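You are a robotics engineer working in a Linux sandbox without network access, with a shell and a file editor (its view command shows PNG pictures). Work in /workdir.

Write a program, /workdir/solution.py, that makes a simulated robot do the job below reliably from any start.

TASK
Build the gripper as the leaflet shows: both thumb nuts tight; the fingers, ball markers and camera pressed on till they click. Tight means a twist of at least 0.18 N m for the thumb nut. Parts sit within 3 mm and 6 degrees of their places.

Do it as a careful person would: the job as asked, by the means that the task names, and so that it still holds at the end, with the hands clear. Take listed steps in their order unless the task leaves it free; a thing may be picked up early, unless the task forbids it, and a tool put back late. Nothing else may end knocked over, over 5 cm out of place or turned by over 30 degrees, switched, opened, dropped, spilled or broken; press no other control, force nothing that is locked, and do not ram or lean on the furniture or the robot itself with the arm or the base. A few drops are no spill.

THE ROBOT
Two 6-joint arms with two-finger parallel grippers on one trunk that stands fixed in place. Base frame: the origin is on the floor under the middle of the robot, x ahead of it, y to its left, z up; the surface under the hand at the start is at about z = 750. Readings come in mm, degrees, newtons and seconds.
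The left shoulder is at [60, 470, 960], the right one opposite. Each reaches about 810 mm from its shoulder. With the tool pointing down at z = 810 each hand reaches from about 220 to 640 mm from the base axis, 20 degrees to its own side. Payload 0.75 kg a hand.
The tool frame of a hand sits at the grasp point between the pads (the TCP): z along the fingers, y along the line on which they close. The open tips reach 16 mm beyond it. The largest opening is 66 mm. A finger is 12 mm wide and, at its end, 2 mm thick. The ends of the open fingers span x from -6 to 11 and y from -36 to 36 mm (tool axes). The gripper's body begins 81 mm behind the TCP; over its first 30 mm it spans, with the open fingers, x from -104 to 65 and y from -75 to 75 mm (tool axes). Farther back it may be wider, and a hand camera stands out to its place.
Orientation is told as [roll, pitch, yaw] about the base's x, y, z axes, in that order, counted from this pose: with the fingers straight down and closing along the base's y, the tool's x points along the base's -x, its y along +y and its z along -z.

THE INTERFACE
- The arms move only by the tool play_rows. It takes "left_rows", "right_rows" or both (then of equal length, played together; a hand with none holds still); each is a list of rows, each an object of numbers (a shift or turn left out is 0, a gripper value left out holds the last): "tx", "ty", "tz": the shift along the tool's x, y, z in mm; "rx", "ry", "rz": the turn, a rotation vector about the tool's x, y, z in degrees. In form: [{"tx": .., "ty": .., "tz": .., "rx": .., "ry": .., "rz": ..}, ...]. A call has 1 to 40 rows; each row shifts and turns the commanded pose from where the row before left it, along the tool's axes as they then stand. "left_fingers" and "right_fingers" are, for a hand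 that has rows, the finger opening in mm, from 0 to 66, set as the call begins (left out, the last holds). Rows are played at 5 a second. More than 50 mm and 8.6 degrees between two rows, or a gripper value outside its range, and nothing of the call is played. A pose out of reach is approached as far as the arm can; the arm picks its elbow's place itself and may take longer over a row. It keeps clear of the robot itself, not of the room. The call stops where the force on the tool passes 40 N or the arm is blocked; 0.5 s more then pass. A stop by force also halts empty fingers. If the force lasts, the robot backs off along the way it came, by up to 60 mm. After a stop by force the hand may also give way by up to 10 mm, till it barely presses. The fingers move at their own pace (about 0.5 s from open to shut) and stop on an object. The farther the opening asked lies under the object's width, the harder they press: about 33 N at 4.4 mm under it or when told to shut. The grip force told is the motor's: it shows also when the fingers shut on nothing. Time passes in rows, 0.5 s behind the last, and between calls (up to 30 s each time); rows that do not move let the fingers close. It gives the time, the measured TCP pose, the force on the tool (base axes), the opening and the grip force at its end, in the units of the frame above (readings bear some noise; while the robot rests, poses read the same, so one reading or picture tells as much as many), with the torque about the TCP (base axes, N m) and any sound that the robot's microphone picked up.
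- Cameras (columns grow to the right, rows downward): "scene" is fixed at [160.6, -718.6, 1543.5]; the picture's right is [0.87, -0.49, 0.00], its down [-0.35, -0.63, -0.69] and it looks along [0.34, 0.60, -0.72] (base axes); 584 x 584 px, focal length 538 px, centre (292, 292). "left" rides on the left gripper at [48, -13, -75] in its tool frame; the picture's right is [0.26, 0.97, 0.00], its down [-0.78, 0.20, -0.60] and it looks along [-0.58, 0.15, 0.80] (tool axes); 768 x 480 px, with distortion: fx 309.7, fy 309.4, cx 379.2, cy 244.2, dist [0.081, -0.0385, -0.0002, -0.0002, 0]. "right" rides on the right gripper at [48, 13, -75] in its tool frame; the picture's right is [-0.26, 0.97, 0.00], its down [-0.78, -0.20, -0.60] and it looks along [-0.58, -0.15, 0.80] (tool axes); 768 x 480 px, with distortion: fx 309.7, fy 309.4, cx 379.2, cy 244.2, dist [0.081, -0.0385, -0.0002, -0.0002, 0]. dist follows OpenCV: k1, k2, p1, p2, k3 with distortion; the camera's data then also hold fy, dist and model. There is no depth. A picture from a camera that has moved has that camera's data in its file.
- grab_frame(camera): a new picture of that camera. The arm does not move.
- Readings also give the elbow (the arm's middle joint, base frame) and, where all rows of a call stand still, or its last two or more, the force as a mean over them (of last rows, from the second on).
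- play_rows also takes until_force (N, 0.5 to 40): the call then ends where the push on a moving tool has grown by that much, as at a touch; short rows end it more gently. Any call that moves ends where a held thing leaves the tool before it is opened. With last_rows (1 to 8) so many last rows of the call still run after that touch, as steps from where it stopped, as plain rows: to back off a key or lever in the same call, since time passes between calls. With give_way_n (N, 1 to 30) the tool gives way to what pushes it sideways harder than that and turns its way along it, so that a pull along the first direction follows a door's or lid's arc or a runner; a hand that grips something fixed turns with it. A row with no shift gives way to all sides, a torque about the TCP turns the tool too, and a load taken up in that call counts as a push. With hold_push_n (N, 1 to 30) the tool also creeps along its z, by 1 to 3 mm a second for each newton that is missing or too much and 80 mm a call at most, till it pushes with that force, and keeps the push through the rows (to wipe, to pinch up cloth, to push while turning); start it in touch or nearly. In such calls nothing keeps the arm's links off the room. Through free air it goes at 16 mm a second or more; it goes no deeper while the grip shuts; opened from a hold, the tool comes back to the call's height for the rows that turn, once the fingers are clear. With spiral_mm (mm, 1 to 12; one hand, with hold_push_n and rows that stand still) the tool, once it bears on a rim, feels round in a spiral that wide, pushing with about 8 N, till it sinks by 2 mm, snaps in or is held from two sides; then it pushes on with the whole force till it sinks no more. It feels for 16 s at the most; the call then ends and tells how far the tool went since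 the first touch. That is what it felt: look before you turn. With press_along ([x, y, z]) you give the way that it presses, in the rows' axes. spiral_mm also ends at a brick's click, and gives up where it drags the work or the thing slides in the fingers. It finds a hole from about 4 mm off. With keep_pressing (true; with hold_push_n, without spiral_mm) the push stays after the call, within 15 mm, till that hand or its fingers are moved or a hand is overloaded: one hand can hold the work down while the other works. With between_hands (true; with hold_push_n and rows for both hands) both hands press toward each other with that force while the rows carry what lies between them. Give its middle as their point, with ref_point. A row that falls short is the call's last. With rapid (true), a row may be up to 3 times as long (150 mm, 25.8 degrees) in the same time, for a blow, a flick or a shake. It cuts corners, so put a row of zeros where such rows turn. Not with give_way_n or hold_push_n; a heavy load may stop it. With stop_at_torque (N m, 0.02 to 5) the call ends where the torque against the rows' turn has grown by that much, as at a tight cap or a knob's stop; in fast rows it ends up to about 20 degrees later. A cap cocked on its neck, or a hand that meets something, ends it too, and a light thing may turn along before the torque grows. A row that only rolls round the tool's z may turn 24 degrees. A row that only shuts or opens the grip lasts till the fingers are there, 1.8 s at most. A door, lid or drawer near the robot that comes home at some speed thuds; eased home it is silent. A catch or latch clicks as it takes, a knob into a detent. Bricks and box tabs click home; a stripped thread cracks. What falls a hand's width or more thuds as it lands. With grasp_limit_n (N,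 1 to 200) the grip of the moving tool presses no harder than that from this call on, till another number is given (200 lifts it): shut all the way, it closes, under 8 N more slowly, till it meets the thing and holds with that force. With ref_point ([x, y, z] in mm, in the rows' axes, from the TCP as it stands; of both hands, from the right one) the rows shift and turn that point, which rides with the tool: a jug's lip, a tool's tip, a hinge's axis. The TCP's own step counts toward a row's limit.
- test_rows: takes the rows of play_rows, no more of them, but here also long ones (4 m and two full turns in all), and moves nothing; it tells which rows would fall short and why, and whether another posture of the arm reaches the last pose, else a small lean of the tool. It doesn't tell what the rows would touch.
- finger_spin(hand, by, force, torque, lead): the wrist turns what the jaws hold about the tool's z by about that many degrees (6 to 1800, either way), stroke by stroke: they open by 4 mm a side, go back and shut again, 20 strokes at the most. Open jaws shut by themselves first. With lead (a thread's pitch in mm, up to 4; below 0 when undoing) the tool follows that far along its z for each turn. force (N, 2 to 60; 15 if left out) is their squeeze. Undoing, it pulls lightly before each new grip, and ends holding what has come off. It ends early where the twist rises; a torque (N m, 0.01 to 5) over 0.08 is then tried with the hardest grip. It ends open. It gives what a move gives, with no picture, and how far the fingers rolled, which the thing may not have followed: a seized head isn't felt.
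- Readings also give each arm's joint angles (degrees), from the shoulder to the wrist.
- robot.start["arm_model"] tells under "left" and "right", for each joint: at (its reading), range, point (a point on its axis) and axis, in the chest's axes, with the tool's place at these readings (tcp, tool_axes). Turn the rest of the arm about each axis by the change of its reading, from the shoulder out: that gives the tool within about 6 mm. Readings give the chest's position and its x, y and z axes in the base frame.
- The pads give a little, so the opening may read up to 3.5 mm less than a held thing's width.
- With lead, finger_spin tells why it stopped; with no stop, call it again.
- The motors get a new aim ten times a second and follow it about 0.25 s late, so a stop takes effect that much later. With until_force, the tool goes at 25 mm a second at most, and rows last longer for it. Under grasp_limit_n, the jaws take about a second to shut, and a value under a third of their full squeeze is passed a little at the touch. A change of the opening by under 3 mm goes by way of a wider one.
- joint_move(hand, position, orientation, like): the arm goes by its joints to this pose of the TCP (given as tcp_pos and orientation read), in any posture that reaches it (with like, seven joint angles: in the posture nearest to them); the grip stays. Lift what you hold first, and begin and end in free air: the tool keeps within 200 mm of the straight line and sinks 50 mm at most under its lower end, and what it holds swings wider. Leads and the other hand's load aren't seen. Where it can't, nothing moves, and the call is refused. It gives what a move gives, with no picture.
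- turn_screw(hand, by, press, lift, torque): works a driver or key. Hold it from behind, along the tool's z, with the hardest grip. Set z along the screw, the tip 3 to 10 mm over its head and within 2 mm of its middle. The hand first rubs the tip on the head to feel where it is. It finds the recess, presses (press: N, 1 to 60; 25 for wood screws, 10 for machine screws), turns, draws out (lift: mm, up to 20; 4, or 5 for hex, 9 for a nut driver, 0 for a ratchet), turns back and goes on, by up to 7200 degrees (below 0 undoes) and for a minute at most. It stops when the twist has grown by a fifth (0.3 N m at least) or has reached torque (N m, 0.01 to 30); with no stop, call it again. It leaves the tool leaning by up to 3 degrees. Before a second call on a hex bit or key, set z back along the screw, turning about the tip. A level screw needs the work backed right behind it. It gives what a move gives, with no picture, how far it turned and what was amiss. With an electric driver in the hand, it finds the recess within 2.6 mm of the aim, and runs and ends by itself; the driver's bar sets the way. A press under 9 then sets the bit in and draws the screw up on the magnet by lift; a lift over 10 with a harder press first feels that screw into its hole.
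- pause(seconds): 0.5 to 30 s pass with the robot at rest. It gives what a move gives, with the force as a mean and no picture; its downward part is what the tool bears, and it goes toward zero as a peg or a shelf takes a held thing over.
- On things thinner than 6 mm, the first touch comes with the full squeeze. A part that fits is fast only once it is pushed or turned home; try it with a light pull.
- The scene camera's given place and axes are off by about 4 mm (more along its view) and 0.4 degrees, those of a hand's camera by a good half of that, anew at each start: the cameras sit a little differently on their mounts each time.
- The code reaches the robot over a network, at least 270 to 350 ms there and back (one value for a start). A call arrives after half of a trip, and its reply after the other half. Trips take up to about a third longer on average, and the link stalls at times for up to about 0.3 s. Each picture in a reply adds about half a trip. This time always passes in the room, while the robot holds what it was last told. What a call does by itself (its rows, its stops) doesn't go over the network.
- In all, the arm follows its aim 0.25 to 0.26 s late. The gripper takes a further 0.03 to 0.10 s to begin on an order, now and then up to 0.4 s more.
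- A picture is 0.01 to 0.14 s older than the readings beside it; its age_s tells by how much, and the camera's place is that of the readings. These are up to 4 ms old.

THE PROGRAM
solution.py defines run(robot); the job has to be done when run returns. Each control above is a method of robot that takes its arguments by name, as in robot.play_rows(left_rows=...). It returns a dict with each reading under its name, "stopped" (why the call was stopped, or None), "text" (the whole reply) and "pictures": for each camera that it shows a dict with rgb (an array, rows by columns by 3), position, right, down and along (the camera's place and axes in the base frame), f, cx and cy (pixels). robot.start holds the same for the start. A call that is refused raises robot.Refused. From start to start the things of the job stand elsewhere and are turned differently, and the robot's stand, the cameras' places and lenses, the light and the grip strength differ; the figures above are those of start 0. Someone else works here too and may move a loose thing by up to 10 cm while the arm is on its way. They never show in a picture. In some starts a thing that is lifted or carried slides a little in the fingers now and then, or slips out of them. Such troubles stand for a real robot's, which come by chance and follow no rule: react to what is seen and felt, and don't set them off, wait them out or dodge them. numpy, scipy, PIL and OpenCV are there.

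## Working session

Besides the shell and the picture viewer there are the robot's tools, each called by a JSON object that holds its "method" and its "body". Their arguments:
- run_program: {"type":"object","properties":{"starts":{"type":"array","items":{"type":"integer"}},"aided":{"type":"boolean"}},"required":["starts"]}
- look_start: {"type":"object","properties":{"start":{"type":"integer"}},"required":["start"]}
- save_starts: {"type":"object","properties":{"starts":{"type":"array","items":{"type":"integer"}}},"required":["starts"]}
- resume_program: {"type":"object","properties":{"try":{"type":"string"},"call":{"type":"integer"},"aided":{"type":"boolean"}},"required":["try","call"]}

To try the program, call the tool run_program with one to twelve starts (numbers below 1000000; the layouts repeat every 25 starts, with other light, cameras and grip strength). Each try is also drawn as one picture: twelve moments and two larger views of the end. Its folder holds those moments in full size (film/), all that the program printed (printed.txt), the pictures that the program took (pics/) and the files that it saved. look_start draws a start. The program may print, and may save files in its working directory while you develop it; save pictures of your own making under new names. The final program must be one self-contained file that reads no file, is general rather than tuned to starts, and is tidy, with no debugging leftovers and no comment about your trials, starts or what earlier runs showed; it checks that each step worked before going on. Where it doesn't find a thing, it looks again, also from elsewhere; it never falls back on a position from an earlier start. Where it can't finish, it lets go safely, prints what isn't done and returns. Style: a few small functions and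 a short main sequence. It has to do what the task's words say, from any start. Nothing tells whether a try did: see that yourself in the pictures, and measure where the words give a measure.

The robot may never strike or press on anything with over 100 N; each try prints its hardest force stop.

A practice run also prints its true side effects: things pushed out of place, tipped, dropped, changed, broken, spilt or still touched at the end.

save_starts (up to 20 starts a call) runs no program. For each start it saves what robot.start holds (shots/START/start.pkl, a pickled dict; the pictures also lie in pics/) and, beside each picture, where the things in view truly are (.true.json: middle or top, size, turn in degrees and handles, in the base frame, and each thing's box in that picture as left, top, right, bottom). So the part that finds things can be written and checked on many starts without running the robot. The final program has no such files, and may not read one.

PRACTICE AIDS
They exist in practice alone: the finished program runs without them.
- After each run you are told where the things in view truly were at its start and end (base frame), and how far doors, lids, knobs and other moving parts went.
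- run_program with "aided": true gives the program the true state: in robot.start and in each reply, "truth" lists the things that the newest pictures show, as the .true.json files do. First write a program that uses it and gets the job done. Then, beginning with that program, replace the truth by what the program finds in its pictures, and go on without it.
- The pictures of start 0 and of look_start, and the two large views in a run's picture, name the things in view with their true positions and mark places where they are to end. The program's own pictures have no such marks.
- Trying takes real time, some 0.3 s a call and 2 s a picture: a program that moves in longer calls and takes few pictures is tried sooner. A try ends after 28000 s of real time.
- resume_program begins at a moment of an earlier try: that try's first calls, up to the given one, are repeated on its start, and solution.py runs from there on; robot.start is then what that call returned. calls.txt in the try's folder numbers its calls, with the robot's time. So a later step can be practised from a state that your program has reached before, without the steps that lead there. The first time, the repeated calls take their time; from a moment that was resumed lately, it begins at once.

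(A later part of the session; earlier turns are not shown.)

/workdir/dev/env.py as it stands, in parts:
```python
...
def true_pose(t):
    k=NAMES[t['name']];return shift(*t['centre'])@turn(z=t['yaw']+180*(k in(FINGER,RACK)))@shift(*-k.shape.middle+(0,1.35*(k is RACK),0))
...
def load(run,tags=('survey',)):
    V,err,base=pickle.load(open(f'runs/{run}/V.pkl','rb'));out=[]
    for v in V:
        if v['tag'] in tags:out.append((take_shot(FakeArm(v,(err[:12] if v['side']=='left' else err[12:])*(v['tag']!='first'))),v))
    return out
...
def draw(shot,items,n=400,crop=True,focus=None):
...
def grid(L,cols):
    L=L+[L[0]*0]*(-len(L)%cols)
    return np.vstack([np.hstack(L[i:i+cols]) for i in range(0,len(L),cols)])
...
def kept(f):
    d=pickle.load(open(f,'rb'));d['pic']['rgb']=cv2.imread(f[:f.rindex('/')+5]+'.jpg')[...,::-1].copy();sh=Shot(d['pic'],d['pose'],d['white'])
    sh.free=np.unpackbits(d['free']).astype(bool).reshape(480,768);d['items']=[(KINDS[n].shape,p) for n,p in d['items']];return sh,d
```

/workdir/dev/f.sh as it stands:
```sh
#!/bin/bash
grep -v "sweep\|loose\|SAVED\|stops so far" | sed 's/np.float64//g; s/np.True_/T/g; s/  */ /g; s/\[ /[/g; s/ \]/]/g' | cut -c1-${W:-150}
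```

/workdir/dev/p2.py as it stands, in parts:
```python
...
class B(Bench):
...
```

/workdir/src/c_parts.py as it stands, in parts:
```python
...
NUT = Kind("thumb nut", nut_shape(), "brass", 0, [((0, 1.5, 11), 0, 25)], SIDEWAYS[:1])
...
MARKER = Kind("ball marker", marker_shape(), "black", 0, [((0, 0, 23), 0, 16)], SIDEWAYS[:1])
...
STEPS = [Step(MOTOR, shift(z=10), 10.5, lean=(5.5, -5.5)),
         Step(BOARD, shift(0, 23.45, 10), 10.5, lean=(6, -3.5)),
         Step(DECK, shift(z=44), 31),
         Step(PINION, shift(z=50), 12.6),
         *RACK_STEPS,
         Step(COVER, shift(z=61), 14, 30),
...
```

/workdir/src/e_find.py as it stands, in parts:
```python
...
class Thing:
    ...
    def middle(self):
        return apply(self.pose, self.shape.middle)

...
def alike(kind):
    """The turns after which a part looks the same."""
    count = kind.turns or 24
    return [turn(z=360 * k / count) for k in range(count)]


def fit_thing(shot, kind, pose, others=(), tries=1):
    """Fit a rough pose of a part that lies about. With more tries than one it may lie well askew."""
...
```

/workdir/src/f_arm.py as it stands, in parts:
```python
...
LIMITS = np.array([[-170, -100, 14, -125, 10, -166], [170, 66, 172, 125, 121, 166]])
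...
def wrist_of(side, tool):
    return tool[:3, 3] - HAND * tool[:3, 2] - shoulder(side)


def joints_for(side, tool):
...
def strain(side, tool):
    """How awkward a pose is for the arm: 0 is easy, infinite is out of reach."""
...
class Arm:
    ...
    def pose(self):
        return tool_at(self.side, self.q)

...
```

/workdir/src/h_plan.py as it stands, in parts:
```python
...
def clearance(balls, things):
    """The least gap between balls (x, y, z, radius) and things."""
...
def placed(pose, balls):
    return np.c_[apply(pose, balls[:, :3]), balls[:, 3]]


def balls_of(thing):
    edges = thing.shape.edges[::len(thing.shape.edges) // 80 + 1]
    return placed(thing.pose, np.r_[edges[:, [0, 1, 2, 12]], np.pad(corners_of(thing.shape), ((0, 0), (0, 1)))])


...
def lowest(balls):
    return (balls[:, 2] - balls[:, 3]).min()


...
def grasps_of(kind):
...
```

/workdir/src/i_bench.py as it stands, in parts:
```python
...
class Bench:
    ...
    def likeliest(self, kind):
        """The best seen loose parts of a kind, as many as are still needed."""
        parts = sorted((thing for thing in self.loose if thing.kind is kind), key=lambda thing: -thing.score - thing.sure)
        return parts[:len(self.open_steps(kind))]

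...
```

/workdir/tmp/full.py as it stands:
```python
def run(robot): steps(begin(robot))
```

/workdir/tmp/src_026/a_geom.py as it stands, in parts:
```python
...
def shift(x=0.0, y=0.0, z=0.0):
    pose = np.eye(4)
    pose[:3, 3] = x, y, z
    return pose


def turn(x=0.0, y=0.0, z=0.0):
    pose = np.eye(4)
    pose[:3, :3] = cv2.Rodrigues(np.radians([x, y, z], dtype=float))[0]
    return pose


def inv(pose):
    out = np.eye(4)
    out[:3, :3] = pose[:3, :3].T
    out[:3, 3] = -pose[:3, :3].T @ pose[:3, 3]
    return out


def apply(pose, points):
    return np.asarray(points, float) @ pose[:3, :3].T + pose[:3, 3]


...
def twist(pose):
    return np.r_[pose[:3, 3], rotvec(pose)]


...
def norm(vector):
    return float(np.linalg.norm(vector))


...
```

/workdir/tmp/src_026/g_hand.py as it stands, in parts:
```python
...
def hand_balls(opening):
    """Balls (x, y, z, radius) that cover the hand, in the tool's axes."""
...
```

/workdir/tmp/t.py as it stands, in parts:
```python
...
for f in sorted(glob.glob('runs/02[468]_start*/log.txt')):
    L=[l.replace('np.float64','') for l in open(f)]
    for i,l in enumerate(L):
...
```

```bash
cd /workdir && sed -n '/===== 7/,/TROUBLE/p' runs/028_start313/log.txt | dev/f.sh | grep -v " creep\| load" | head -40; echo; for r in runs/02[4-8]_start*; do awk -v r=$r '/===== [0-9]+ /{k=$0} k~/thumb nut/ && / at \[/{l=l" "$0} k~/thumb nut/ && / bear /{l=l" B"} k~/thumb nut/ && /stroke/{ if(l!=""){print r, l; l=""} }' $r/log.txt 2>/dev/null; done | sed 's/[0-9]*|[0-9]*//g; s/  */ /g; s/runs.//' | python -c "
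import sys,re
for l in sys.stdin:
    a=re.findall(r'at \[([^\]]*)\]',l)
    print(l.split()[0][:3]+l.split()[0][9:], ' '.join('(%.1f %.1f)'%((float(x.split()[0])**2+float(x.split()[1])**2)**.5,float(x.split()[2])) for x in a),end=' | ')
"
```

```text
360|847 ===== 7 thumb nut wall 1186
360|847 plans [((1.9), 8, 'right', 0, 25, 45, [474.0, -164.0, 759.0], T), ((10.0), None, 'right', -30, 25, 45, [707.0, -284.0, 759.0], T)]
364|863 refit thumb nut [(0.67)] [-1.03 3.25 -2.54 -0.03 -0.01 0.06] True off 5
368|870 refit thumb nut [(0.67)] [0.29 -0.45 -0.42 0.04 0.09 0.14] True off 4
370|875 at grasp [-0.07 -0.22 0.18 0.1 -0.09 -0.17] gap 23.8 25
374|885 base right 0.66 [0.69 -1.44 0.38 -0.21 -0.38 -0.54] 3.5
374|885 line 2.25 [2.26 0.22 -14.9 -0.36 0.02 -0.59]
377|890 base right 0.64 [-0.02 -1.15 0.23 -0.09 -0.27 -0.27] 2.2
377|890 line 0.45 [-0.32 0.33 0.77 -0.12 0.18 -0.14]
379|893 base right 0.63 [-0.14 0.15 -0.52 -0.04 -0.07 0.09] 1.0
379|893 at [-0.63 -1.59 7.8 1.06 0.28 0.03]
380|899 bear 2.5 2.5 [0.84 -2.16 8.11 -0.27 -0.22 0.03] [-6.2, -8.0, 1.1] False
381|899 base right 0.62 [-0.02 0.19 -0.18 -0.24 -0.07 -0.03] 1.3
381|899 at [0.56 -1.59 7.95 0.37 -0.34 0.06]
382|905 bear 2.5 4 [1.13 -3.08 7.97 -0.23 -0.4 0.06] [-7.2, -9.4, 5.2] False
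383|905 base right 0.61 [-0.07 -0.03 -0.14 -0.17 -0.05 0.05] 0.7
383|905 at [1.17 -3.09 8.06 0.28 -0.4 0.02]
386|909 base right 0.65 [0.28 0.76 -0.48 -0.06 -0.17 0.19] 1.8
386|909 line 2.06 [-1.01 -2.08 -13.92 0.05 0.22 -0.43]
388|912 base right 0.61 [-0.16 -0.26 -0.29 -0.17 -0.05 -0.01] 0.9
388|912 line 0.65 [-0.18 -0.56 -1.24 0.23 -0.02 -0.33]
390|914 base right 0.63 [-0.14 0.03 -0.34 -0.19 -0.06 0.03] 1.2
390|914 at [-0.09 -0.86 8.57 0.13 0.06 -0.2]
391|919 stroke True 2124 [-3.58 0.38 29.44] 23.8 [-0.08, 0.04, 0.1]
392|923 back [-2.05 0.25 0.47 1.55 -2.01 0.01]
394|930 stroke True 1888 [-1.01 0.92 21.28] 5.0 [-0.09, 0.02, 0.15]
395|931 tighten 142 0.05 0.11 5.0 [307.93 -99.14 838.45]
398|935 base right 0.71 [-0.75 1.18 -0.55 0.53 -0.05 0.29] 5.6
398|935 TROUBLE thumb nut it does not get tight

02410 (0.3 7.5) | 02413 (1.9 8.1) (2.3 7.2) (1.1 7.0) | 02414 (1.4 6.6) (1.2 6.7) | 02414 (1.7 7.5) (0.5 5.8) | 02416 (0.4 7.2) | 02418 (1.2 6.7) | 02421 (1.0 8.6) | 02421 (1.1 6.5) | 0243 (0.9 6.8) | 0244 (1.2 7.4) | 0245 (0.3 5.6) | 0245 (0.4 6.9) | 0246 (1.2 3.5) | 0246 (6.8 20.1) (4.8 20.2) (0.8 16.5) (2.8 15.5) (9.1 16.1) (8.6 16.2) (11.7 11.7) (11.5 11.9) (11.4 11.8) (0.7 11.5) (1.2 11.4) (2.3 11.5) (1.4 11.2) (1.7 11.4) (3.0 11.2) (0.7 5.6) | 0248 (0.7 7.0) | 0249 (0.6 5.6) | 0249 (1.2 6.8) | 025100 (0.9 7.1) | 025100 (0.3 6.3) | 025101 (0.5 5.9) | 025101 (0.8 6.8) | 025102 (0.5 7.1) | 025102 (2.8 8.1) (0.3 7.0) | 025107 (0.7 7.3) | 025107 (0.9 6.3) | 025111 (1.6 6.5) (1.5 6.5) (1.4 6.4) | 025111 (1.0 6.2) | 025112 (1.7 6.8) (1.1 5.1) | 025115 (0.4 7.4) | 025115 (0.6 5.9) | 025117 (0.0 8.0) | 025117 (0.2 6.5) | 025119 (0.9 7.4) | 025119 (0.4 6.8) | 025120 (0.3 6.1) | 025120 (0.8 6.0) | 025122 (0.2 6.8) | 025122 (0.6 6.4) | 025123 (1.5 6.3) (1.8 5.9) (2.1 6.0) (1.8 6.3) (0.9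 6.5) | 025123 (0.7 6.1) | 026201 (2.1 8.0) (1.5 6.2) (0.9 6.2) | 026201 (3.8 7.8) (5.2 7.7) (5.7 7.6) (2.9 8.0) (0.7 6.5) | 026203 (0.5 7.8) | 026203 (0.4 6.0) | 026205 (1.0 6.0) | 026205 (0.3 6.0) | 026206 (0.6 6.1) | 026206 (1.7 7.7) (2.0 7.2) (2.2 7.1) (1.2 7.1) | 026206 (1.5 8.2) (2.2 8.7) (2.6 8.2) (2.1 8.3) (1.2 7.0) | 026207 (0.4 7.4) | 026207 (1.6 6.3) (0.5 5.8) | 026211 (0.8 6.9) | 026211 (0.5 6.5) | 026212 (0.7 7.5) | 026212 (1.0 7.2) | 026214 (1.1 6.8) | 026214 (0.7 5.9) | 026216 (1.2 6.8) | 026216 (1.1 7.4) | 026222 (0.6 5.7) | 026222 (1.5 6.7) (1.3 6.5) | 028300 (1.6 7.0) (1.5 6.8) (1.4 6.8) | 028300 (1.0 6.1) | 028304 (1.4 6.9) | 028304 (1.1 6.8) | 028308 (0.5 7.1) | 028308 (0.7 5.9) | 028309 (0.3 7.1) | 028309 (0.8 6.7) | 028310 (0.9 7.2) | 028310 (0.4 6.8) | 028313 (1.7 7.8) (1.7 8.0) (3.3 8.1) (0.9 8.6) | 028315 (0.2 7.4) | 028315 (1.4 7.0) | 028317 (1.0 7.0) | 028317 (0.7 6.9) | 028319 (0.3 7.1) | 028319 (0.3 6.5) | 028320 (1.2 6.9) | 028320 (0.6 5.9) | 028321 (1.7 4.9) (1.3 3.9) | 
```

```bash
cd /workdir && cat > tmp/t320.py <<'E'
exec(open('/workdir/dev/p2.py').read().split('for r in sys.argv')[0])
b=B('runs/028_start320/state_after11.pkl')
th=b.likeliest(MARKER)[0];print(th.pose.round(2), twist(b.leaflet.pose), apply(inv(b.leaflet.pose),th.middle), clearance(balls_of(th),[b.leaflet]))
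things=b.things(th)
for side in ['right']:
  for g in grasps_of(MARKER):
    if abs(g.pitch)>90 or g.opening>30: continue
    best=[]
    for same in alike(MARKER):
        tool=th.pose@same@g.tool
        if tool[2,2]<-0.2:
            balls = hand_balls(g.opening) + np.outer(16 - hand_balls(g.opening)[:, 2], (0, 0, 0, 0.05))
            q=joints_for(side,tool)
            if norm(wrist_of(side,tool))<606 and not ((q<LIMITS[0]).any() or (q>LIMITS[1]).any()):
                best.append((round(min(clearance(placed(tool @ shift(z=-back), balls), things) for back in (0, 20, 45))),round(norm(wrist_of(side,tool))),round(lowest(placed(tool,balls))-750),round(clearance(placed(tool, hand_balls(g.opening)), [th]),1),round(strain(side,tool),1)))
    print(g.pitch,round(g.cost,1),sorted(best)[::-1][:3])
E
python tmp/t320.py | sed 's/np.float64//g' | head -60; cat dev/mv.py | head -20; python dev/mv.py 028_start320 marker
```

```text
[[   1.      0.      0.    754.75]
 [  -0.      1.     -0.   -205.42]
 [  -0.      0.      1.    751.34]
 [   0.      0.      0.      1.  ]] [666.87  64.99 750.    49.34 -48.48 -79.12] [271.91  60.64 -62.43] 40.0
-90 3.8 []
-90 4.8 []
-90 5.6 []
-80 3.8 []
-80 4.8 []
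-80 5.6 []
-70 3.8 []
-70 4.8 []
-70 5.6 []
-60 3.8 []
-60 4.8 []
-60 5.6 []
-50 3.8 []
-50 4.8 []
-50 5.6 []
-40 2.8 []
-40 3.8 []
-40 4.8 []
-40 5.6 []
-30 2.8 []
-30 3.8 []
-30 4.8 []
-30 5.6 []
-20 2.8 []
-20 3.8 []
-20 4.8 []
-20 5.6 []
-10 2.8 []
-10 3.8 []
-10 4.8 []
-10 5.6 []
0 2.8 []
0 3.8 []
0 4.8 []
0 5.6 []
40 2.8 []
40 3.8 []
40 4.8 []
40 5.6 []
50 3.8 []
50 4.8 []
50 5.6 []
60 3.8 []
60 4.8 []
60 5.6 []
70 3.8 []
70 4.8 []
70 5.6 []
80 3.8 []
80 4.8 []
80 5.6 []
90 3.8 []
90 4.8 []
90 5.6 []
# mv.py RUN name : true positions over time, when they change
import sys,glob,pickle,numpy as np
r,name=sys.argv[1:3];seen=[]
for f in sorted(glob.glob(f'/workdir/runs/{r}/k/*.pkl')):
    for t in pickle.load(open(f,'rb'))['truth'] or []:
        if name in t['name']:
            c=np.array(t['centre']);k=f.split('/')[-1][:4]
            m=[s for s in seen if np.linalg.norm(s[0]-c)<float(sys.argv[3] if len(sys.argv)>3 else 3) and abs(s[4]-(t.get('tilt') or 0))<8]
            if m:m[-1][3]=k
            else:seen.append([c,t.get('yaw'),k,k,t.get('tilt') or 0])
for s in seen:print(s[2],'-',s[3],s[0],s[1],'tilt',s[4])
0007 - 0579 [ 395. -123.  775.] 93.0 tilt 0
0007 - 0637 [ 748. -214.  775.] -40.0 tilt 0
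0583 - 0583 [ 397. -124.  820.] 93.0 tilt 1
0585 - 0585 [311. -80. 817.] -133.0 tilt 1
0587 - 0587 [312. -81. 804.] -133.0 tilt 1
0589 - 0637 [311. -81. 794.] -133.0 tilt 0
```

```bash
cd /workdir && python - <<'E'
import pickle,glob
f=sorted(glob.glob('shots/*/start.pkl'))[0]
d=pickle.load(open(f,'rb'))
m=d['arm_model']['right']
print(m if not isinstance(m,dict) else {k:(v if k!='joints' else [(j['at'],j['range']) for j in v]) for k,v in m.items()})
E
cat > tmp/t320.py <<'E'
exec(open('/workdir/dev/p2.py').read().split('for r in sys.argv')[0])
b=B('runs/028_start320/state_after11.pkl')
th=b.likeliest(MARKER)[0]
side='right'
for g in grasps_of(MARKER):
    if abs(g.pitch)>90 or g.opening<30 or abs(g.pitch)<40: continue
    best=[]
    for same in alike(MARKER):
        tool=th.pose@same@g.tool
        if tool[2,2]<-0.1:
            q=joints_for(side,tool)
            balls = hand_balls(g.opening) + np.outer(16 - hand_balls(g.opening)[:, 2], (0, 0, 0, 0.05))
            best.append((round(q[1],1),round(norm(wrist_of(side,tool))),q.round().tolist(),round(lowest(placed(tool,balls))-750),round(clearance(placed(tool, balls), b.things(th)))))
    print(g.pitch,round(g.cost,1),sorted(best)[:1])
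E
python tmp/t320.py | sed 's/np.float64//g'; python dev/mv.py 025_start120 marker | head -3; grep -h "plans" runs/025_start120/log.txt | tail -6 | dev/f.sh
```

```text
{'at': [49.96, 5.53, 0.0, 79.63, -0.01, 95.94, 49.76], 'range': [[-175.0, 175.0], [-104.0, 70.0], [0.0, 0.0], [2.0, 178.0], [-175.0, 175.0], [-105.0, 126.0], [-175.0, 175.0]], 'point': [[60.0, -470.0, -48.0], [60.0, -470.0, 0.0], [60.0, -470.0, 0.0], [116.7, -402.5, 292.9], [244.9, -249.9, 309.8], [309.0, -173.6, 318.2], [307.7, -175.2, 213.5]], 'axis': [[0.0, 0.0, 1.0], [-0.7656, 0.6433, 0.0], [0.0, 0.0, 0.0], [-0.7656, 0.6433, 0.0], [0.641, 0.7629, 0.0845], [-0.7656, 0.6433, -0.0001], [-0.0121, -0.0147, -0.9998]], 'slides': [False, False, False, False, False, False, False], 'tcp': [306.7, -176.6, 118.5], 'tool_axes': [[-0.9999, -0.0026, 0.0114], [-0.0027, 0.9999, -0.0146], [-0.0114, -0.0147, -0.9998]]}
-90 1.0 []
-90 2.0 []
-90 2.8 []
-80 1.0 [((71.4), 558, [23.0, 71.0, 57.0, -164.0, 29.0, 167.0], -31, 32)]
-80 2.0 [((70.9), 556, [23.0, 71.0, 58.0, -164.0, 30.0, 167.0], -30, 33)]
-80 2.8 [((70.4), 554, [23.0, 70.0, 59.0, -164.0, 30.0, 168.0], -30, 34)]
-70 1.0 [((68.0), 559, [23.0, 68.0, 57.0, -152.0, 16.0, 156.0], -13, 31)]
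-70 2.0 [((67.3), 557, [23.0, 67.0, 58.0, -153.0, 17.0, 156.0], -13, 32)]
-70 2.8 [((66.8), 555, [23.0, 67.0, 59.0, -153.0, 17.0, 157.0], -12, 32)]
-60 1.0 [((66.9), 569, [23.0, 67.0, 51.0, -74.0, 7.0, 78.0], 4, 29)]
-60 2.0 [((66.2), 567, [23.0, 66.0, 53.0, -78.0, 7.0, 82.0], 6, 29)]
-60 2.8 [((65.6), 565, [23.0, 66.0, 54.0, -82.0, 7.0, 86.0], 7, 30)]
-50 1.0 [((69.2), 586, [22.0, 69.0, 40.0, -16.0, 21.0, 20.0], 15, 26)]
-50 2.0 [((68.3), 584, [22.0, 68.0, 42.0, -16.0, 21.0, 20.0], 17, 27)]
-50 2.8 [((67.7), 583, [22.0, 68.0, 43.0, -17.0, 20.0, 20.0], 18, 27)]
-40 0.0 [((80.1), 866, [24.0, 80.0, 12.0, -16.0, 125.0, 155.0], 14, -56)]
-40 1.0 [((80.0), 852, [27.0, 80.0, 12.0, -24.0, 121.0, 140.0], 16, -49)]
-40 2.0 [((79.9), 830, [28.0, 80.0, 12.0, -31.0, 115.0, 127.0], 18, -52)]
-40 2.8 [((79.8), 831, [29.0, 80.0, 12.0, -31.0, 115.0, 127.0], 19, -52)]
40 0.0 [((80.2), 877, [22.0, 80.0, 12.0, -6.0, 127.0, -10.0], 14, -42)]
40 1.0 [((80.1), 870, [25.0, 80.0, 12.0, -16.0, 125.0, -25.0], 16, -59)]
40 2.0 [((80.0), 855, [27.0, 80.0, 12.0, -24.0, 121.0, -40.0], 18, -53)]
40 2.8 [((79.1), 606, [22.0, 79.0, 15.0, -6.0, 47.0, -170.0], 19, 24)]
50 1.0 [((68.8), 585, [22.0, 69.0, 42.0, -16.0, 21.0, -160.0], 15, 26)]
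50 2.0 [((68.0), 583, [22.0, 68.0, 43.0, -17.0, 20.0, -159.0], 16, 27)]
50 2.8 [((67.3), 581, [23.0, 67.0, 44.0, -17.0, 20.0, -159.0], 18, 28)]
60 1.0 [((66.8), 568, [23.0, 67.0, 52.0, -79.0, 7.0, -97.0], -12, 29)]
60 2.0 [((66.1), 566, [23.0, 66.0, 53.0, -83.0, 7.0, -93.0], -11, 30)]
60 2.8 [((65.6), 564, [23.0, 66.0, 54.0, -87.0, 7.0, -89.0], -10, 31)]
70 1.0 [((68.2), 559, [23.0, 68.0, 57.0, -153.0, 16.0, -24.0], -39, 31)]
70 2.0 [((67.5), 556, [23.0, 68.0, 58.0, -153.0, 17.0, -23.0], -38, 32)]
70 2.8 [((67.0), 554, [23.0, 67.0, 59.0, -154.0, 17.0, -22.0], -38, 33)]
80 1.0 [((71.8), 558, [23.0, 72.0, 57.0, -164.0, 30.0, -13.0], -65, 32)]
80 2.0 [((71.2), 556, [23.0, 71.0, 58.0, -164.0, 30.0, -13.0], -65, 33)]
80 2.8 [((70.8), 554, [23.0, 71.0, 59.0, -164.0, 31.0, -12.0], -64, 34)]
90 1.0 []
90 2.0 []
90 2.8 []
0007 - 0546 [ 395. -123.  775.] 93.0 tilt 0
0007 - 0568 [ 748. -214.  775.] -40.0 tilt 0
0550 - 0550 [ 394. -124.  819.] 93.0 tilt 1
495|1195 plans [((12.8), 10, 'right', -30, 19.4, 39.4, [740.0, -310.0, 782.0], T), ((11.3), None, 'right', -40, 19.4, 39.4, [740.0, -310.0, 782.0], T)
516|1248 plans [((0.1), 10, 'right', 0, 16, 36, [300.0, -235.0, 781.0], T)]
540|1304 plans [((2.2), 12, 'right', -10, 16, 36, [400.0, -121.0, 776.0], T), ((35.0), 11, 'right', -60, 16, 36, [754.0, -208.0, 775.0], T), ((19.9), 
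562|1354 plans [((35.0), 11, 'right', -60, 16, 36, [754.0, -208.0, 775.0], T), ((18.9), None, 'right', -60, 16, 36, [754.0, -208.0, 775.0], T)]
579|1396 plans [((3.6), 11, 'right', -10, 16, 36, [421.0, -139.0, 774.0], T)]
606|1458 plans [((1.9), 13, 'right', -10, 34, 54, [400.0, -258.0, 769.0], T)]
```

```bash
cd /workdir && cat dev/env.py | head -50; grep -n "def truth_of" -A14 -r dev/*.py tmp/full.py | head -40; ls runs/028_start313/k | sed -n '/037[0-9]/,/039[0-9]/p' | head -30 | tr '\n' ' '
```

```text
import os,sys,pickle,json,glob,time
os.chdir('/workdir')
for f in sorted(glob.glob('src/*.py')):exec(compile(open(f).read(),f,'exec'))
log=lambda *a:None
keep=log
np.set_printoptions(precision=2,suppress=True,linewidth=170)
NAMES={'gripper base':BASE,'stepper motor':MOTOR,'driver board':BOARD,'guide deck':DECK,'brass pinion':PINION,'toothed rack':RACK,'slotted cover':COVER,'thumb nut':NUT,'gripper finger':FINGER,'ball marker':MARKER,'wrist camera':CAMERA}
def true_pose(t):
    k=NAMES[t['name']];return shift(*t['centre'])@turn(z=t['yaw']+180*(k in(FINGER,RACK)))@shift(*-k.shape.middle+(0,1.35*(k is RACK),0))
class FakeArm(Arm):
    def __init__(s,v,err):
        s.side,s.raw,s.mount,s.gap,s.errors=v['side'],v['raw'],v['mount'],v['gap'],err;s.robot=s;s.v=v;s.white=v.get('white')
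    def grab_frame(s,camera):return {'pictures':{camera:s.v['pic']}}
def load(run,tags=('survey',)):
    V,err,base=pickle.load(open(f'runs/{run}/V.pkl','rb'));out=[]
    for v in V:
        if v['tag'] in tags:out.append((take_shot(FakeArm(v,(err[:12] if v['side']=='left' else err[12:])*(v['tag']!='first'))),v))
    return out
def show(shot,gam=.7):return (255*(shot.rgb/255)**gam).astype('uint8')[...,::-1].copy()
def draw(shot,items,n=400,crop=True,focus=None):
    im=show(shot);L=[outline(shot,s,p,[(a,b) for a,b in items if b is not p])[1] for s,p in items];px=np.concatenate(L)
    f=px if focus is None or not len(L[focus]) else L[focus]
    if not len(f):f=np.array([[100,0],[668,480.]])
    lo,hi=f.min(0),f.max(0);c=(lo+hi)/2;h=(hi-lo).max()/2+15;k=n/(2*h)
    M=np.array([[k,0,n/2-k*c[0]],[0,k,n/2-k*c[1]]])
    im=cv2.warpAffine(im,M,(n,n),flags=cv2.INTER_CUBIC)
    for u in px@M[:,:2].T+M[:,2]:cv2.circle(im,tuple(np.round(u*16).astype(int)),14,(0,255,0),-1,cv2.LINE_AA,4)
    return im
def grid(L,cols):
    L=L+[L[0]*0]*(-len(L)%cols)
    return np.vstack([np.hstack(L[i:i+cols]) for i in range(0,len(L),cols)])
def ortho(shot,P,xs,ys,res):
    X,Y=np.meshgrid(np.arange(*xs,res),np.arange(*ys,res));pts=apply(inv(shot.pose)@P,np.stack([X,Y,0*X],-1));px=shot.pixels(pts)
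    return cv2.remap(show(shot),px.astype('f4'),None,cv2.INTER_LINEAR),shot.sees(px)&(pts[...,2]>20),pts[...,2]

KINDS={k.name:k for k in (*PARTS,BASE,LEAFLET)}
def kept(f):
    d=pickle.load(open(f,'rb'));d['pic']['rgb']=cv2.imread(f[:f.rindex('/')+5]+'.jpg')[...,::-1].copy();sh=Shot(d['pic'],d['pose'],d['white'])
    sh.free=np.unpackbits(d['free']).astype(bool).reshape(480,768);d['items']=[(KINDS[n].shape,p) for n,p in d['items']];return sh,d
dev/harness.py:49:def truth_of(step,place):
dev/harness.py-50-    T=LAST.get('truth') or [];B=[t for t in T if t['name']=='gripper base'];P=[t for t in T if NAMES.get(t['name']) is step.kind]
dev/harness.py-51-    if not(B and P):return ''
dev/harness.py-52-    S=true_pose(B[0])@place;t=min(P,key=lambda t:norm(true_pose(t)[:3,3]-S[:3,3]));d=twist(inv(S)@true_pose(t))
dev/harness.py-53-    return f"TRUE {d[:3].round(1)} yaw {wrap(d[5],360/step.kind.turns) if step.kind.turns else 0:.0f} tilt {t.get('tilt')}"
dev/harness.py-54-def error_of(thing):
dev/harness.py-55-    T=LAST.get('truth') or [];P=[t for t in T if NAMES.get(t['name']) is thing.kind]
dev/harness.py-56-    return '' if not P else 'off %.0f'%min(norm(np.array(t['centre'])-thing.middle) for t in P)
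dev/harness.py-57-def guarded(f,most=7):
dev/harness.py-58-    import traceback
dev/harness.py-59-    def g(attempt):
dev/harness.py-60-        if attempt>=most:raise KeyError('skip')
dev/harness.py-61-        try:return f(attempt)
dev/harness.py-62-        except (Trouble,TimeoutError):raise
dev/harness.py-63-        except Exception as e:
0372.jpg 0372_0182_load.pkl 0374.jpg 0374_0183_load.pkl 0374_0184_base.pkl 0377.jpg 0377_0185_load.pkl 0377_0186_base.pkl 0379.jpg 0379_0187_load.pkl 0379_0188_base.pkl 0381.jpg 0381_0189_load.pkl 0381_0190_base.pkl 0383.jpg 0383_0191_load.pkl 0383_0192_base.pkl 0386.jpg 0386_0193_load.pkl 0386_0194_base.pkl 0388.jpg 0388_0195_load.pkl 0388_0196_base.pkl 0390.jpg 
```

```bash
cd /workdir && sed -n '/===== 7/,$p' runs/028_start321/log.txt | dev/f.sh | grep -v " creep\| base\| stroke\| back\| tighten" | head -50
```

```text
402|959 ===== 7 thumb nut wall 1268
402|959 plans [((11.7), None, 'right', -40, 25, 45, [723.0, -263.0, 758.0], T), ((9.6), None, 'right', -20, 25, 45, [684.0, -318.0, 758.0], T)]
406|976 refit thumb nut [(0.83)] [2.01 1.36 -3.44 0.01 0.19 -0.62] True off 8
409|981 refit thumb nut [(0.83)] [0.34 0.13 -0.78 -0.01 0.21 -2.31] True off 8
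411|985 at grasp [2.19 0.96 0.43 0.05 0.42 -0.15] gap 23.8 25
413|987 load thumb nut [0.82] [-0.06 0.06 0.37 0. -0.14 -0.01] gap 23.8
415|995 load thumb nut [0.87] [0.01 -0.03 0.36 0.03 1.09 -0.01] gap 23.8
418|1003 put [-1.13 0.23 -0.17 -0.43 0.1 0.18]
420|1007 plans [((15.7), None, 'right', -40, 25, 45, [723.0, -263.0, 758.0], T), ((1.9), 8, 'right', 0, 25, 45, [294.0, -245.0, 757.0], T)]
422|1014 refit thumb nut [(0.76)] [-0.72 -0.18 0.4 -0.06 0.08 0.33] True off 5
425|1019 refit thumb nut [(0.76)] [-0.25 0.39 -0.35 0.06 0.05 0.38] True off 5
427|1024 at grasp [-0.64 0.01 -0.31 0.08 -0.09 0.06] gap 23.8 25
428|1026 > play_rows stopped in row 7 (right hand): the held thing left the tool; the commanded pose is now the measured one stopped in row 7 (right h
428|1026 TROUBLE thumb nut it slipped out of the jaws
433|1034 plans [((15.7), None, 'right', -40, 25, 45, [723.0, -263.0, 758.0], T), ((1.9), 8, 'right', 0, 25, 45, [305.0, -286.0, 756.0], T)]
435|1038 refit thumb nut [(0.73)] [1.33 0.32 -2.75 -0.01 0.07 0.01] True off 8
439|1046 refit thumb nut [(0.65)] [0.01 0.4 -0.32 0.01 0.06 0.07] True off 8
441|1050 at grasp [2.86 -0.23 1.01 -0.04 0.64 0.02] gap 24.1 25
443|1052 load thumb nut [0.72] [0.85 0.16 0.37 0.29 0.19 -0.03] gap 24.1
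445|1060 load thumb nut [0.7] [0.05 -0.06 -0.1 0.02 -0.01 0.01] gap 23.8
445|1060 line 2.55 [-1.75 1.78 -11.63 -0.44 0.05 -0.81]
448|1066 load thumb nut [0.68] [-0.05 0.01 0.04 0.07 0.14 -0.] gap 23.8
448|1066 line 0.52 [0.17 -0.58 -0.47 -0.29 0.17 -0.3]
450|1068 load thumb nut [0.65] [0.06 0.03 -0.12 0.03 0.06 -0.] gap 23.8
450|1068 at [-0.41 -1.67 4.94 -0.26 0.26 0.37]
451|1074 bear 2.5 2.5 [-0.16 1.08 3.64 0.16 -0.34 0.17] [-4.1, -2.9, -3.0] False
452|1074 load thumb nut [0.64] [0.03 -0.01 -0.04 0.05 -0.08 0.] gap 23.8
452|1074 at [-0.16 1.29 3.91 -0.08 -0.41 0.35]
607|1350 TROUBLE thumb nut it does not get tight
607|1350 plans [((2.0), 8, 'right', 0, 25, 45, [296.0, -124.0, 827.0], T)]
610|1356 refit thumb nut [(0.76)] [0.01 1.5 -3.61 0.54 -1.84 0.09] True off 6
614|1364 refit thumb nut [(0.66)] [-0.45 0.02 -0.28 -0.62 1.2 -0.62] True off 6
616|1368 at grasp [0.62 -1.06 -0.11 0.17 -0.11 -0.15] gap 24.4 25
888|1776 TROUBLE thumb nut it does not get tight
888|1776 Traceback (most recent call last):
 File "solution.py", line 2241, in steps
 try:persist(b,s.kind.name,guarded(lambda _:build(b,s.kind)))
 ~~~~~~~^^^^^^^^^^^^^^^^^^^^^^^^^^^^^^^^^^^^^^^^^^^^^^^^^
 File "solution.py", line 2144, in persist
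 raise Trouble(f"gave up on the {name}")
<run_path>.Trouble: gave up on the thumb nut

891|1788 END rss 293 cpu 110 wall 3143
```

```bash
cd /workdir && cat > tmp/n1.py <<'E'
exec(open('/workdir/dev/env.py').read())
for f in sorted(glob.glob('runs/028_start313/k/03[789]*_load.pkl')):
    d=pickle.load(open(f,'rb'));T=d['truth']
    B=[t for t in T if t['name']=='gripper base'];N=[t for t in T if t['name']=='thumb nut']
    if B and N:
        S=true_pose(B[0])@STEPS[8].place
        print(f[-20:],[(twist(inv(S)@true_pose(n))[:3].round(1).tolist(),n.get('tilt')) for n in N if norm(true_pose(n)[:3,3]-S[:3,3])<60],B[0]['centre'],B[0]['yaw'])
# upside-down test
NUT.falls=[(90,0,0),(180,0,0)]
flip=shift(z=7)@turn(x=180)@shift(z=-7)
ims=[]
for run,pat in (('028_start321','04[0-4]*_refit'),('028_start321','04[0-5]*_load'),('028_start313','036*_refit'),('028_start313','037*_load'),('028_start300','0[34]*_refit'),('028_start309','0[34]*_refit'),('028_start317','0[34]*_refit')):
  for f in sorted(glob.glob(f'runs/{run}/k/{pat}.pkl')):
    sh,d=kept(f)
    if d['items'][0][0] is not NUT.shape:continue
    p=d['items'][0][1]
    if 'refit' in pat:
        a,b=fit_thing(sh,NUT,p),fit_thing(sh,NUT,shift(z=4)@p@flip)
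        b2=fit_thing(sh,NUT,p@flip)
        print(run,f[-20:],'up %.2f z %.1f | flip %.2f z %.1f | %.2f z %.1f'%(a.score,a.middle[2],b.score,b.middle[2],b2.score,b2.middle[2]))
        if '321' in run:ims+=[draw(sh,[(NUT.shape,a.pose)],300),draw(sh,[(NUT.shape,b.pose)],300)]
cv2.imwrite('tmp/a.png',grid(ims,6))
E
python tmp/n1.py
```

```text
k/0372_0182_load.pkl [] [306.0, -26.0, 789.0] 93.0
k/0374_0183_load.pkl [([1.2, 1.0, 24.5], 1)] [306.0, -26.0, 789.0] 93.0
k/0377_0185_load.pkl [([0.1, -0.9, 9.5], 1)] [306.0, -26.0, 789.0] 93.0
k/0379_0187_load.pkl [([-1.0, -1.9, 7.5], 3)] [306.0, -26.0, 789.0] 93.0
k/0381_0189_load.pkl [([0.0, -1.9, 7.5], 2)] [306.0, -26.0, 789.0] 93.0
k/0383_0191_load.pkl [([-0.1, -3.9, 7.5], 1)] [306.0, -26.0, 789.0] 93.0
k/0386_0193_load.pkl [([-1.9, -0.8, 23.5], 1)] [306.0, -26.0, 789.0] 93.0
k/0388_0195_load.pkl [([-0.9, -0.9, 11.5], 1)] [306.0, -26.0, 789.0] 93.0
k/0390_0197_load.pkl [([0.0, -1.9, 7.5], 1)] [306.0, -26.0, 789.0] 93.0
028_start321 /0406_0189_refit.pkl up 0.84 z 754.4 | flip 0.71 z 758.5 | 0.71 z 758.0
028_start321 /0409_0190_refit.pkl up 0.82 z 754.1 | flip 0.70 z 758.2 | 0.70 z 758.1
028_start321 /0422_0193_refit.pkl up 0.75 z 757.5 | flip 0.77 z 757.5 | 0.78 z 756.9
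028_start321 /0425_0194_refit.pkl up 0.74 z 757.0 | flip 0.64 z 761.3 | 0.63 z 761.2
028_start321 /0435_0196_refit.pkl up 0.73 z 752.8 | flip 0.83 z 756.6 | 0.83 z 756.1
028_start321 /0439_0197_refit.pkl up 0.64 z 753.2 | flip 0.79 z 757.2 | 0.79 z 757.1
028_start313 /0364_0180_refit.pkl up 0.66 z 756.0 | flip 0.72 z 755.9 | 0.73 z 756.0
028_start313 /0368_0181_refit.pkl up 0.65 z 756.4 | flip 0.58 z 760.7 | 0.57 z 760.5
028_start300 /0399_0191_refit.pkl up 0.76 z 761.2 | flip 0.80 z 761.9 | 0.80 z 761.5
028_start300 /0403_0192_refit.pkl up 0.57 z 760.9 | flip 0.49 z 765.2 | 0.49 z 765.0
028_start300 /0455_0206_refit.pkl up 0.79 z 760.6 | flip 0.82 z 761.0 | 0.82 z 760.6
028_start300 /0460_0207_refit.pkl up 0.69 z 760.4 | flip 0.56 z 764.5 | 0.55 z 764.4
028_start309 /0345_0176_refit.pkl up 0.73 z 761.5 | flip 0.66 z 765.9 | 0.65 z 765.4
028_start309 /0349_0177_refit.pkl up 0.67 z 761.2 | flip 0.56 z 765.3 | 0.56 z 765.1
028_start309 /0399_0189_refit.pkl up 0.86 z 756.5 | flip 0.76 z 761.1 | 0.76 z 760.8
028_start309 /0404_0190_refit.pkl up 0.84 z 756.8 | flip 0.74 z 760.9 | 0.74 z 760.8
028_start309 /0418_0193_refit.pkl up 0.72 z 757.8 | flip 0.77 z 758.6 | 0.77 z 757.7
028_start309 /0422_0194_refit.pkl up 0.73 z 757.9 | flip 0.63 z 762.3 | 0.63 z 762.2
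028_start317 /0398_0192_refit.pkl up 0.80 z 758.4 | flip 0.74 z 762.3 | 0.74 z 761.8
028_start317 /0402_0193_refit.pkl up 0.83 z 757.3 | flip 0.71 z 761.8 | 0.71 z 761.7
028_start317 /0461_0205_refit.pkl up 0.81 z 760.5 | flip 0.72 z 764.6 | 0.71 z 764.1
028_start317 /0466_0206_refit.pkl up 0.76 z 760.3 | flip 0.67 z 764.8 | 0.67 z 764.6
```

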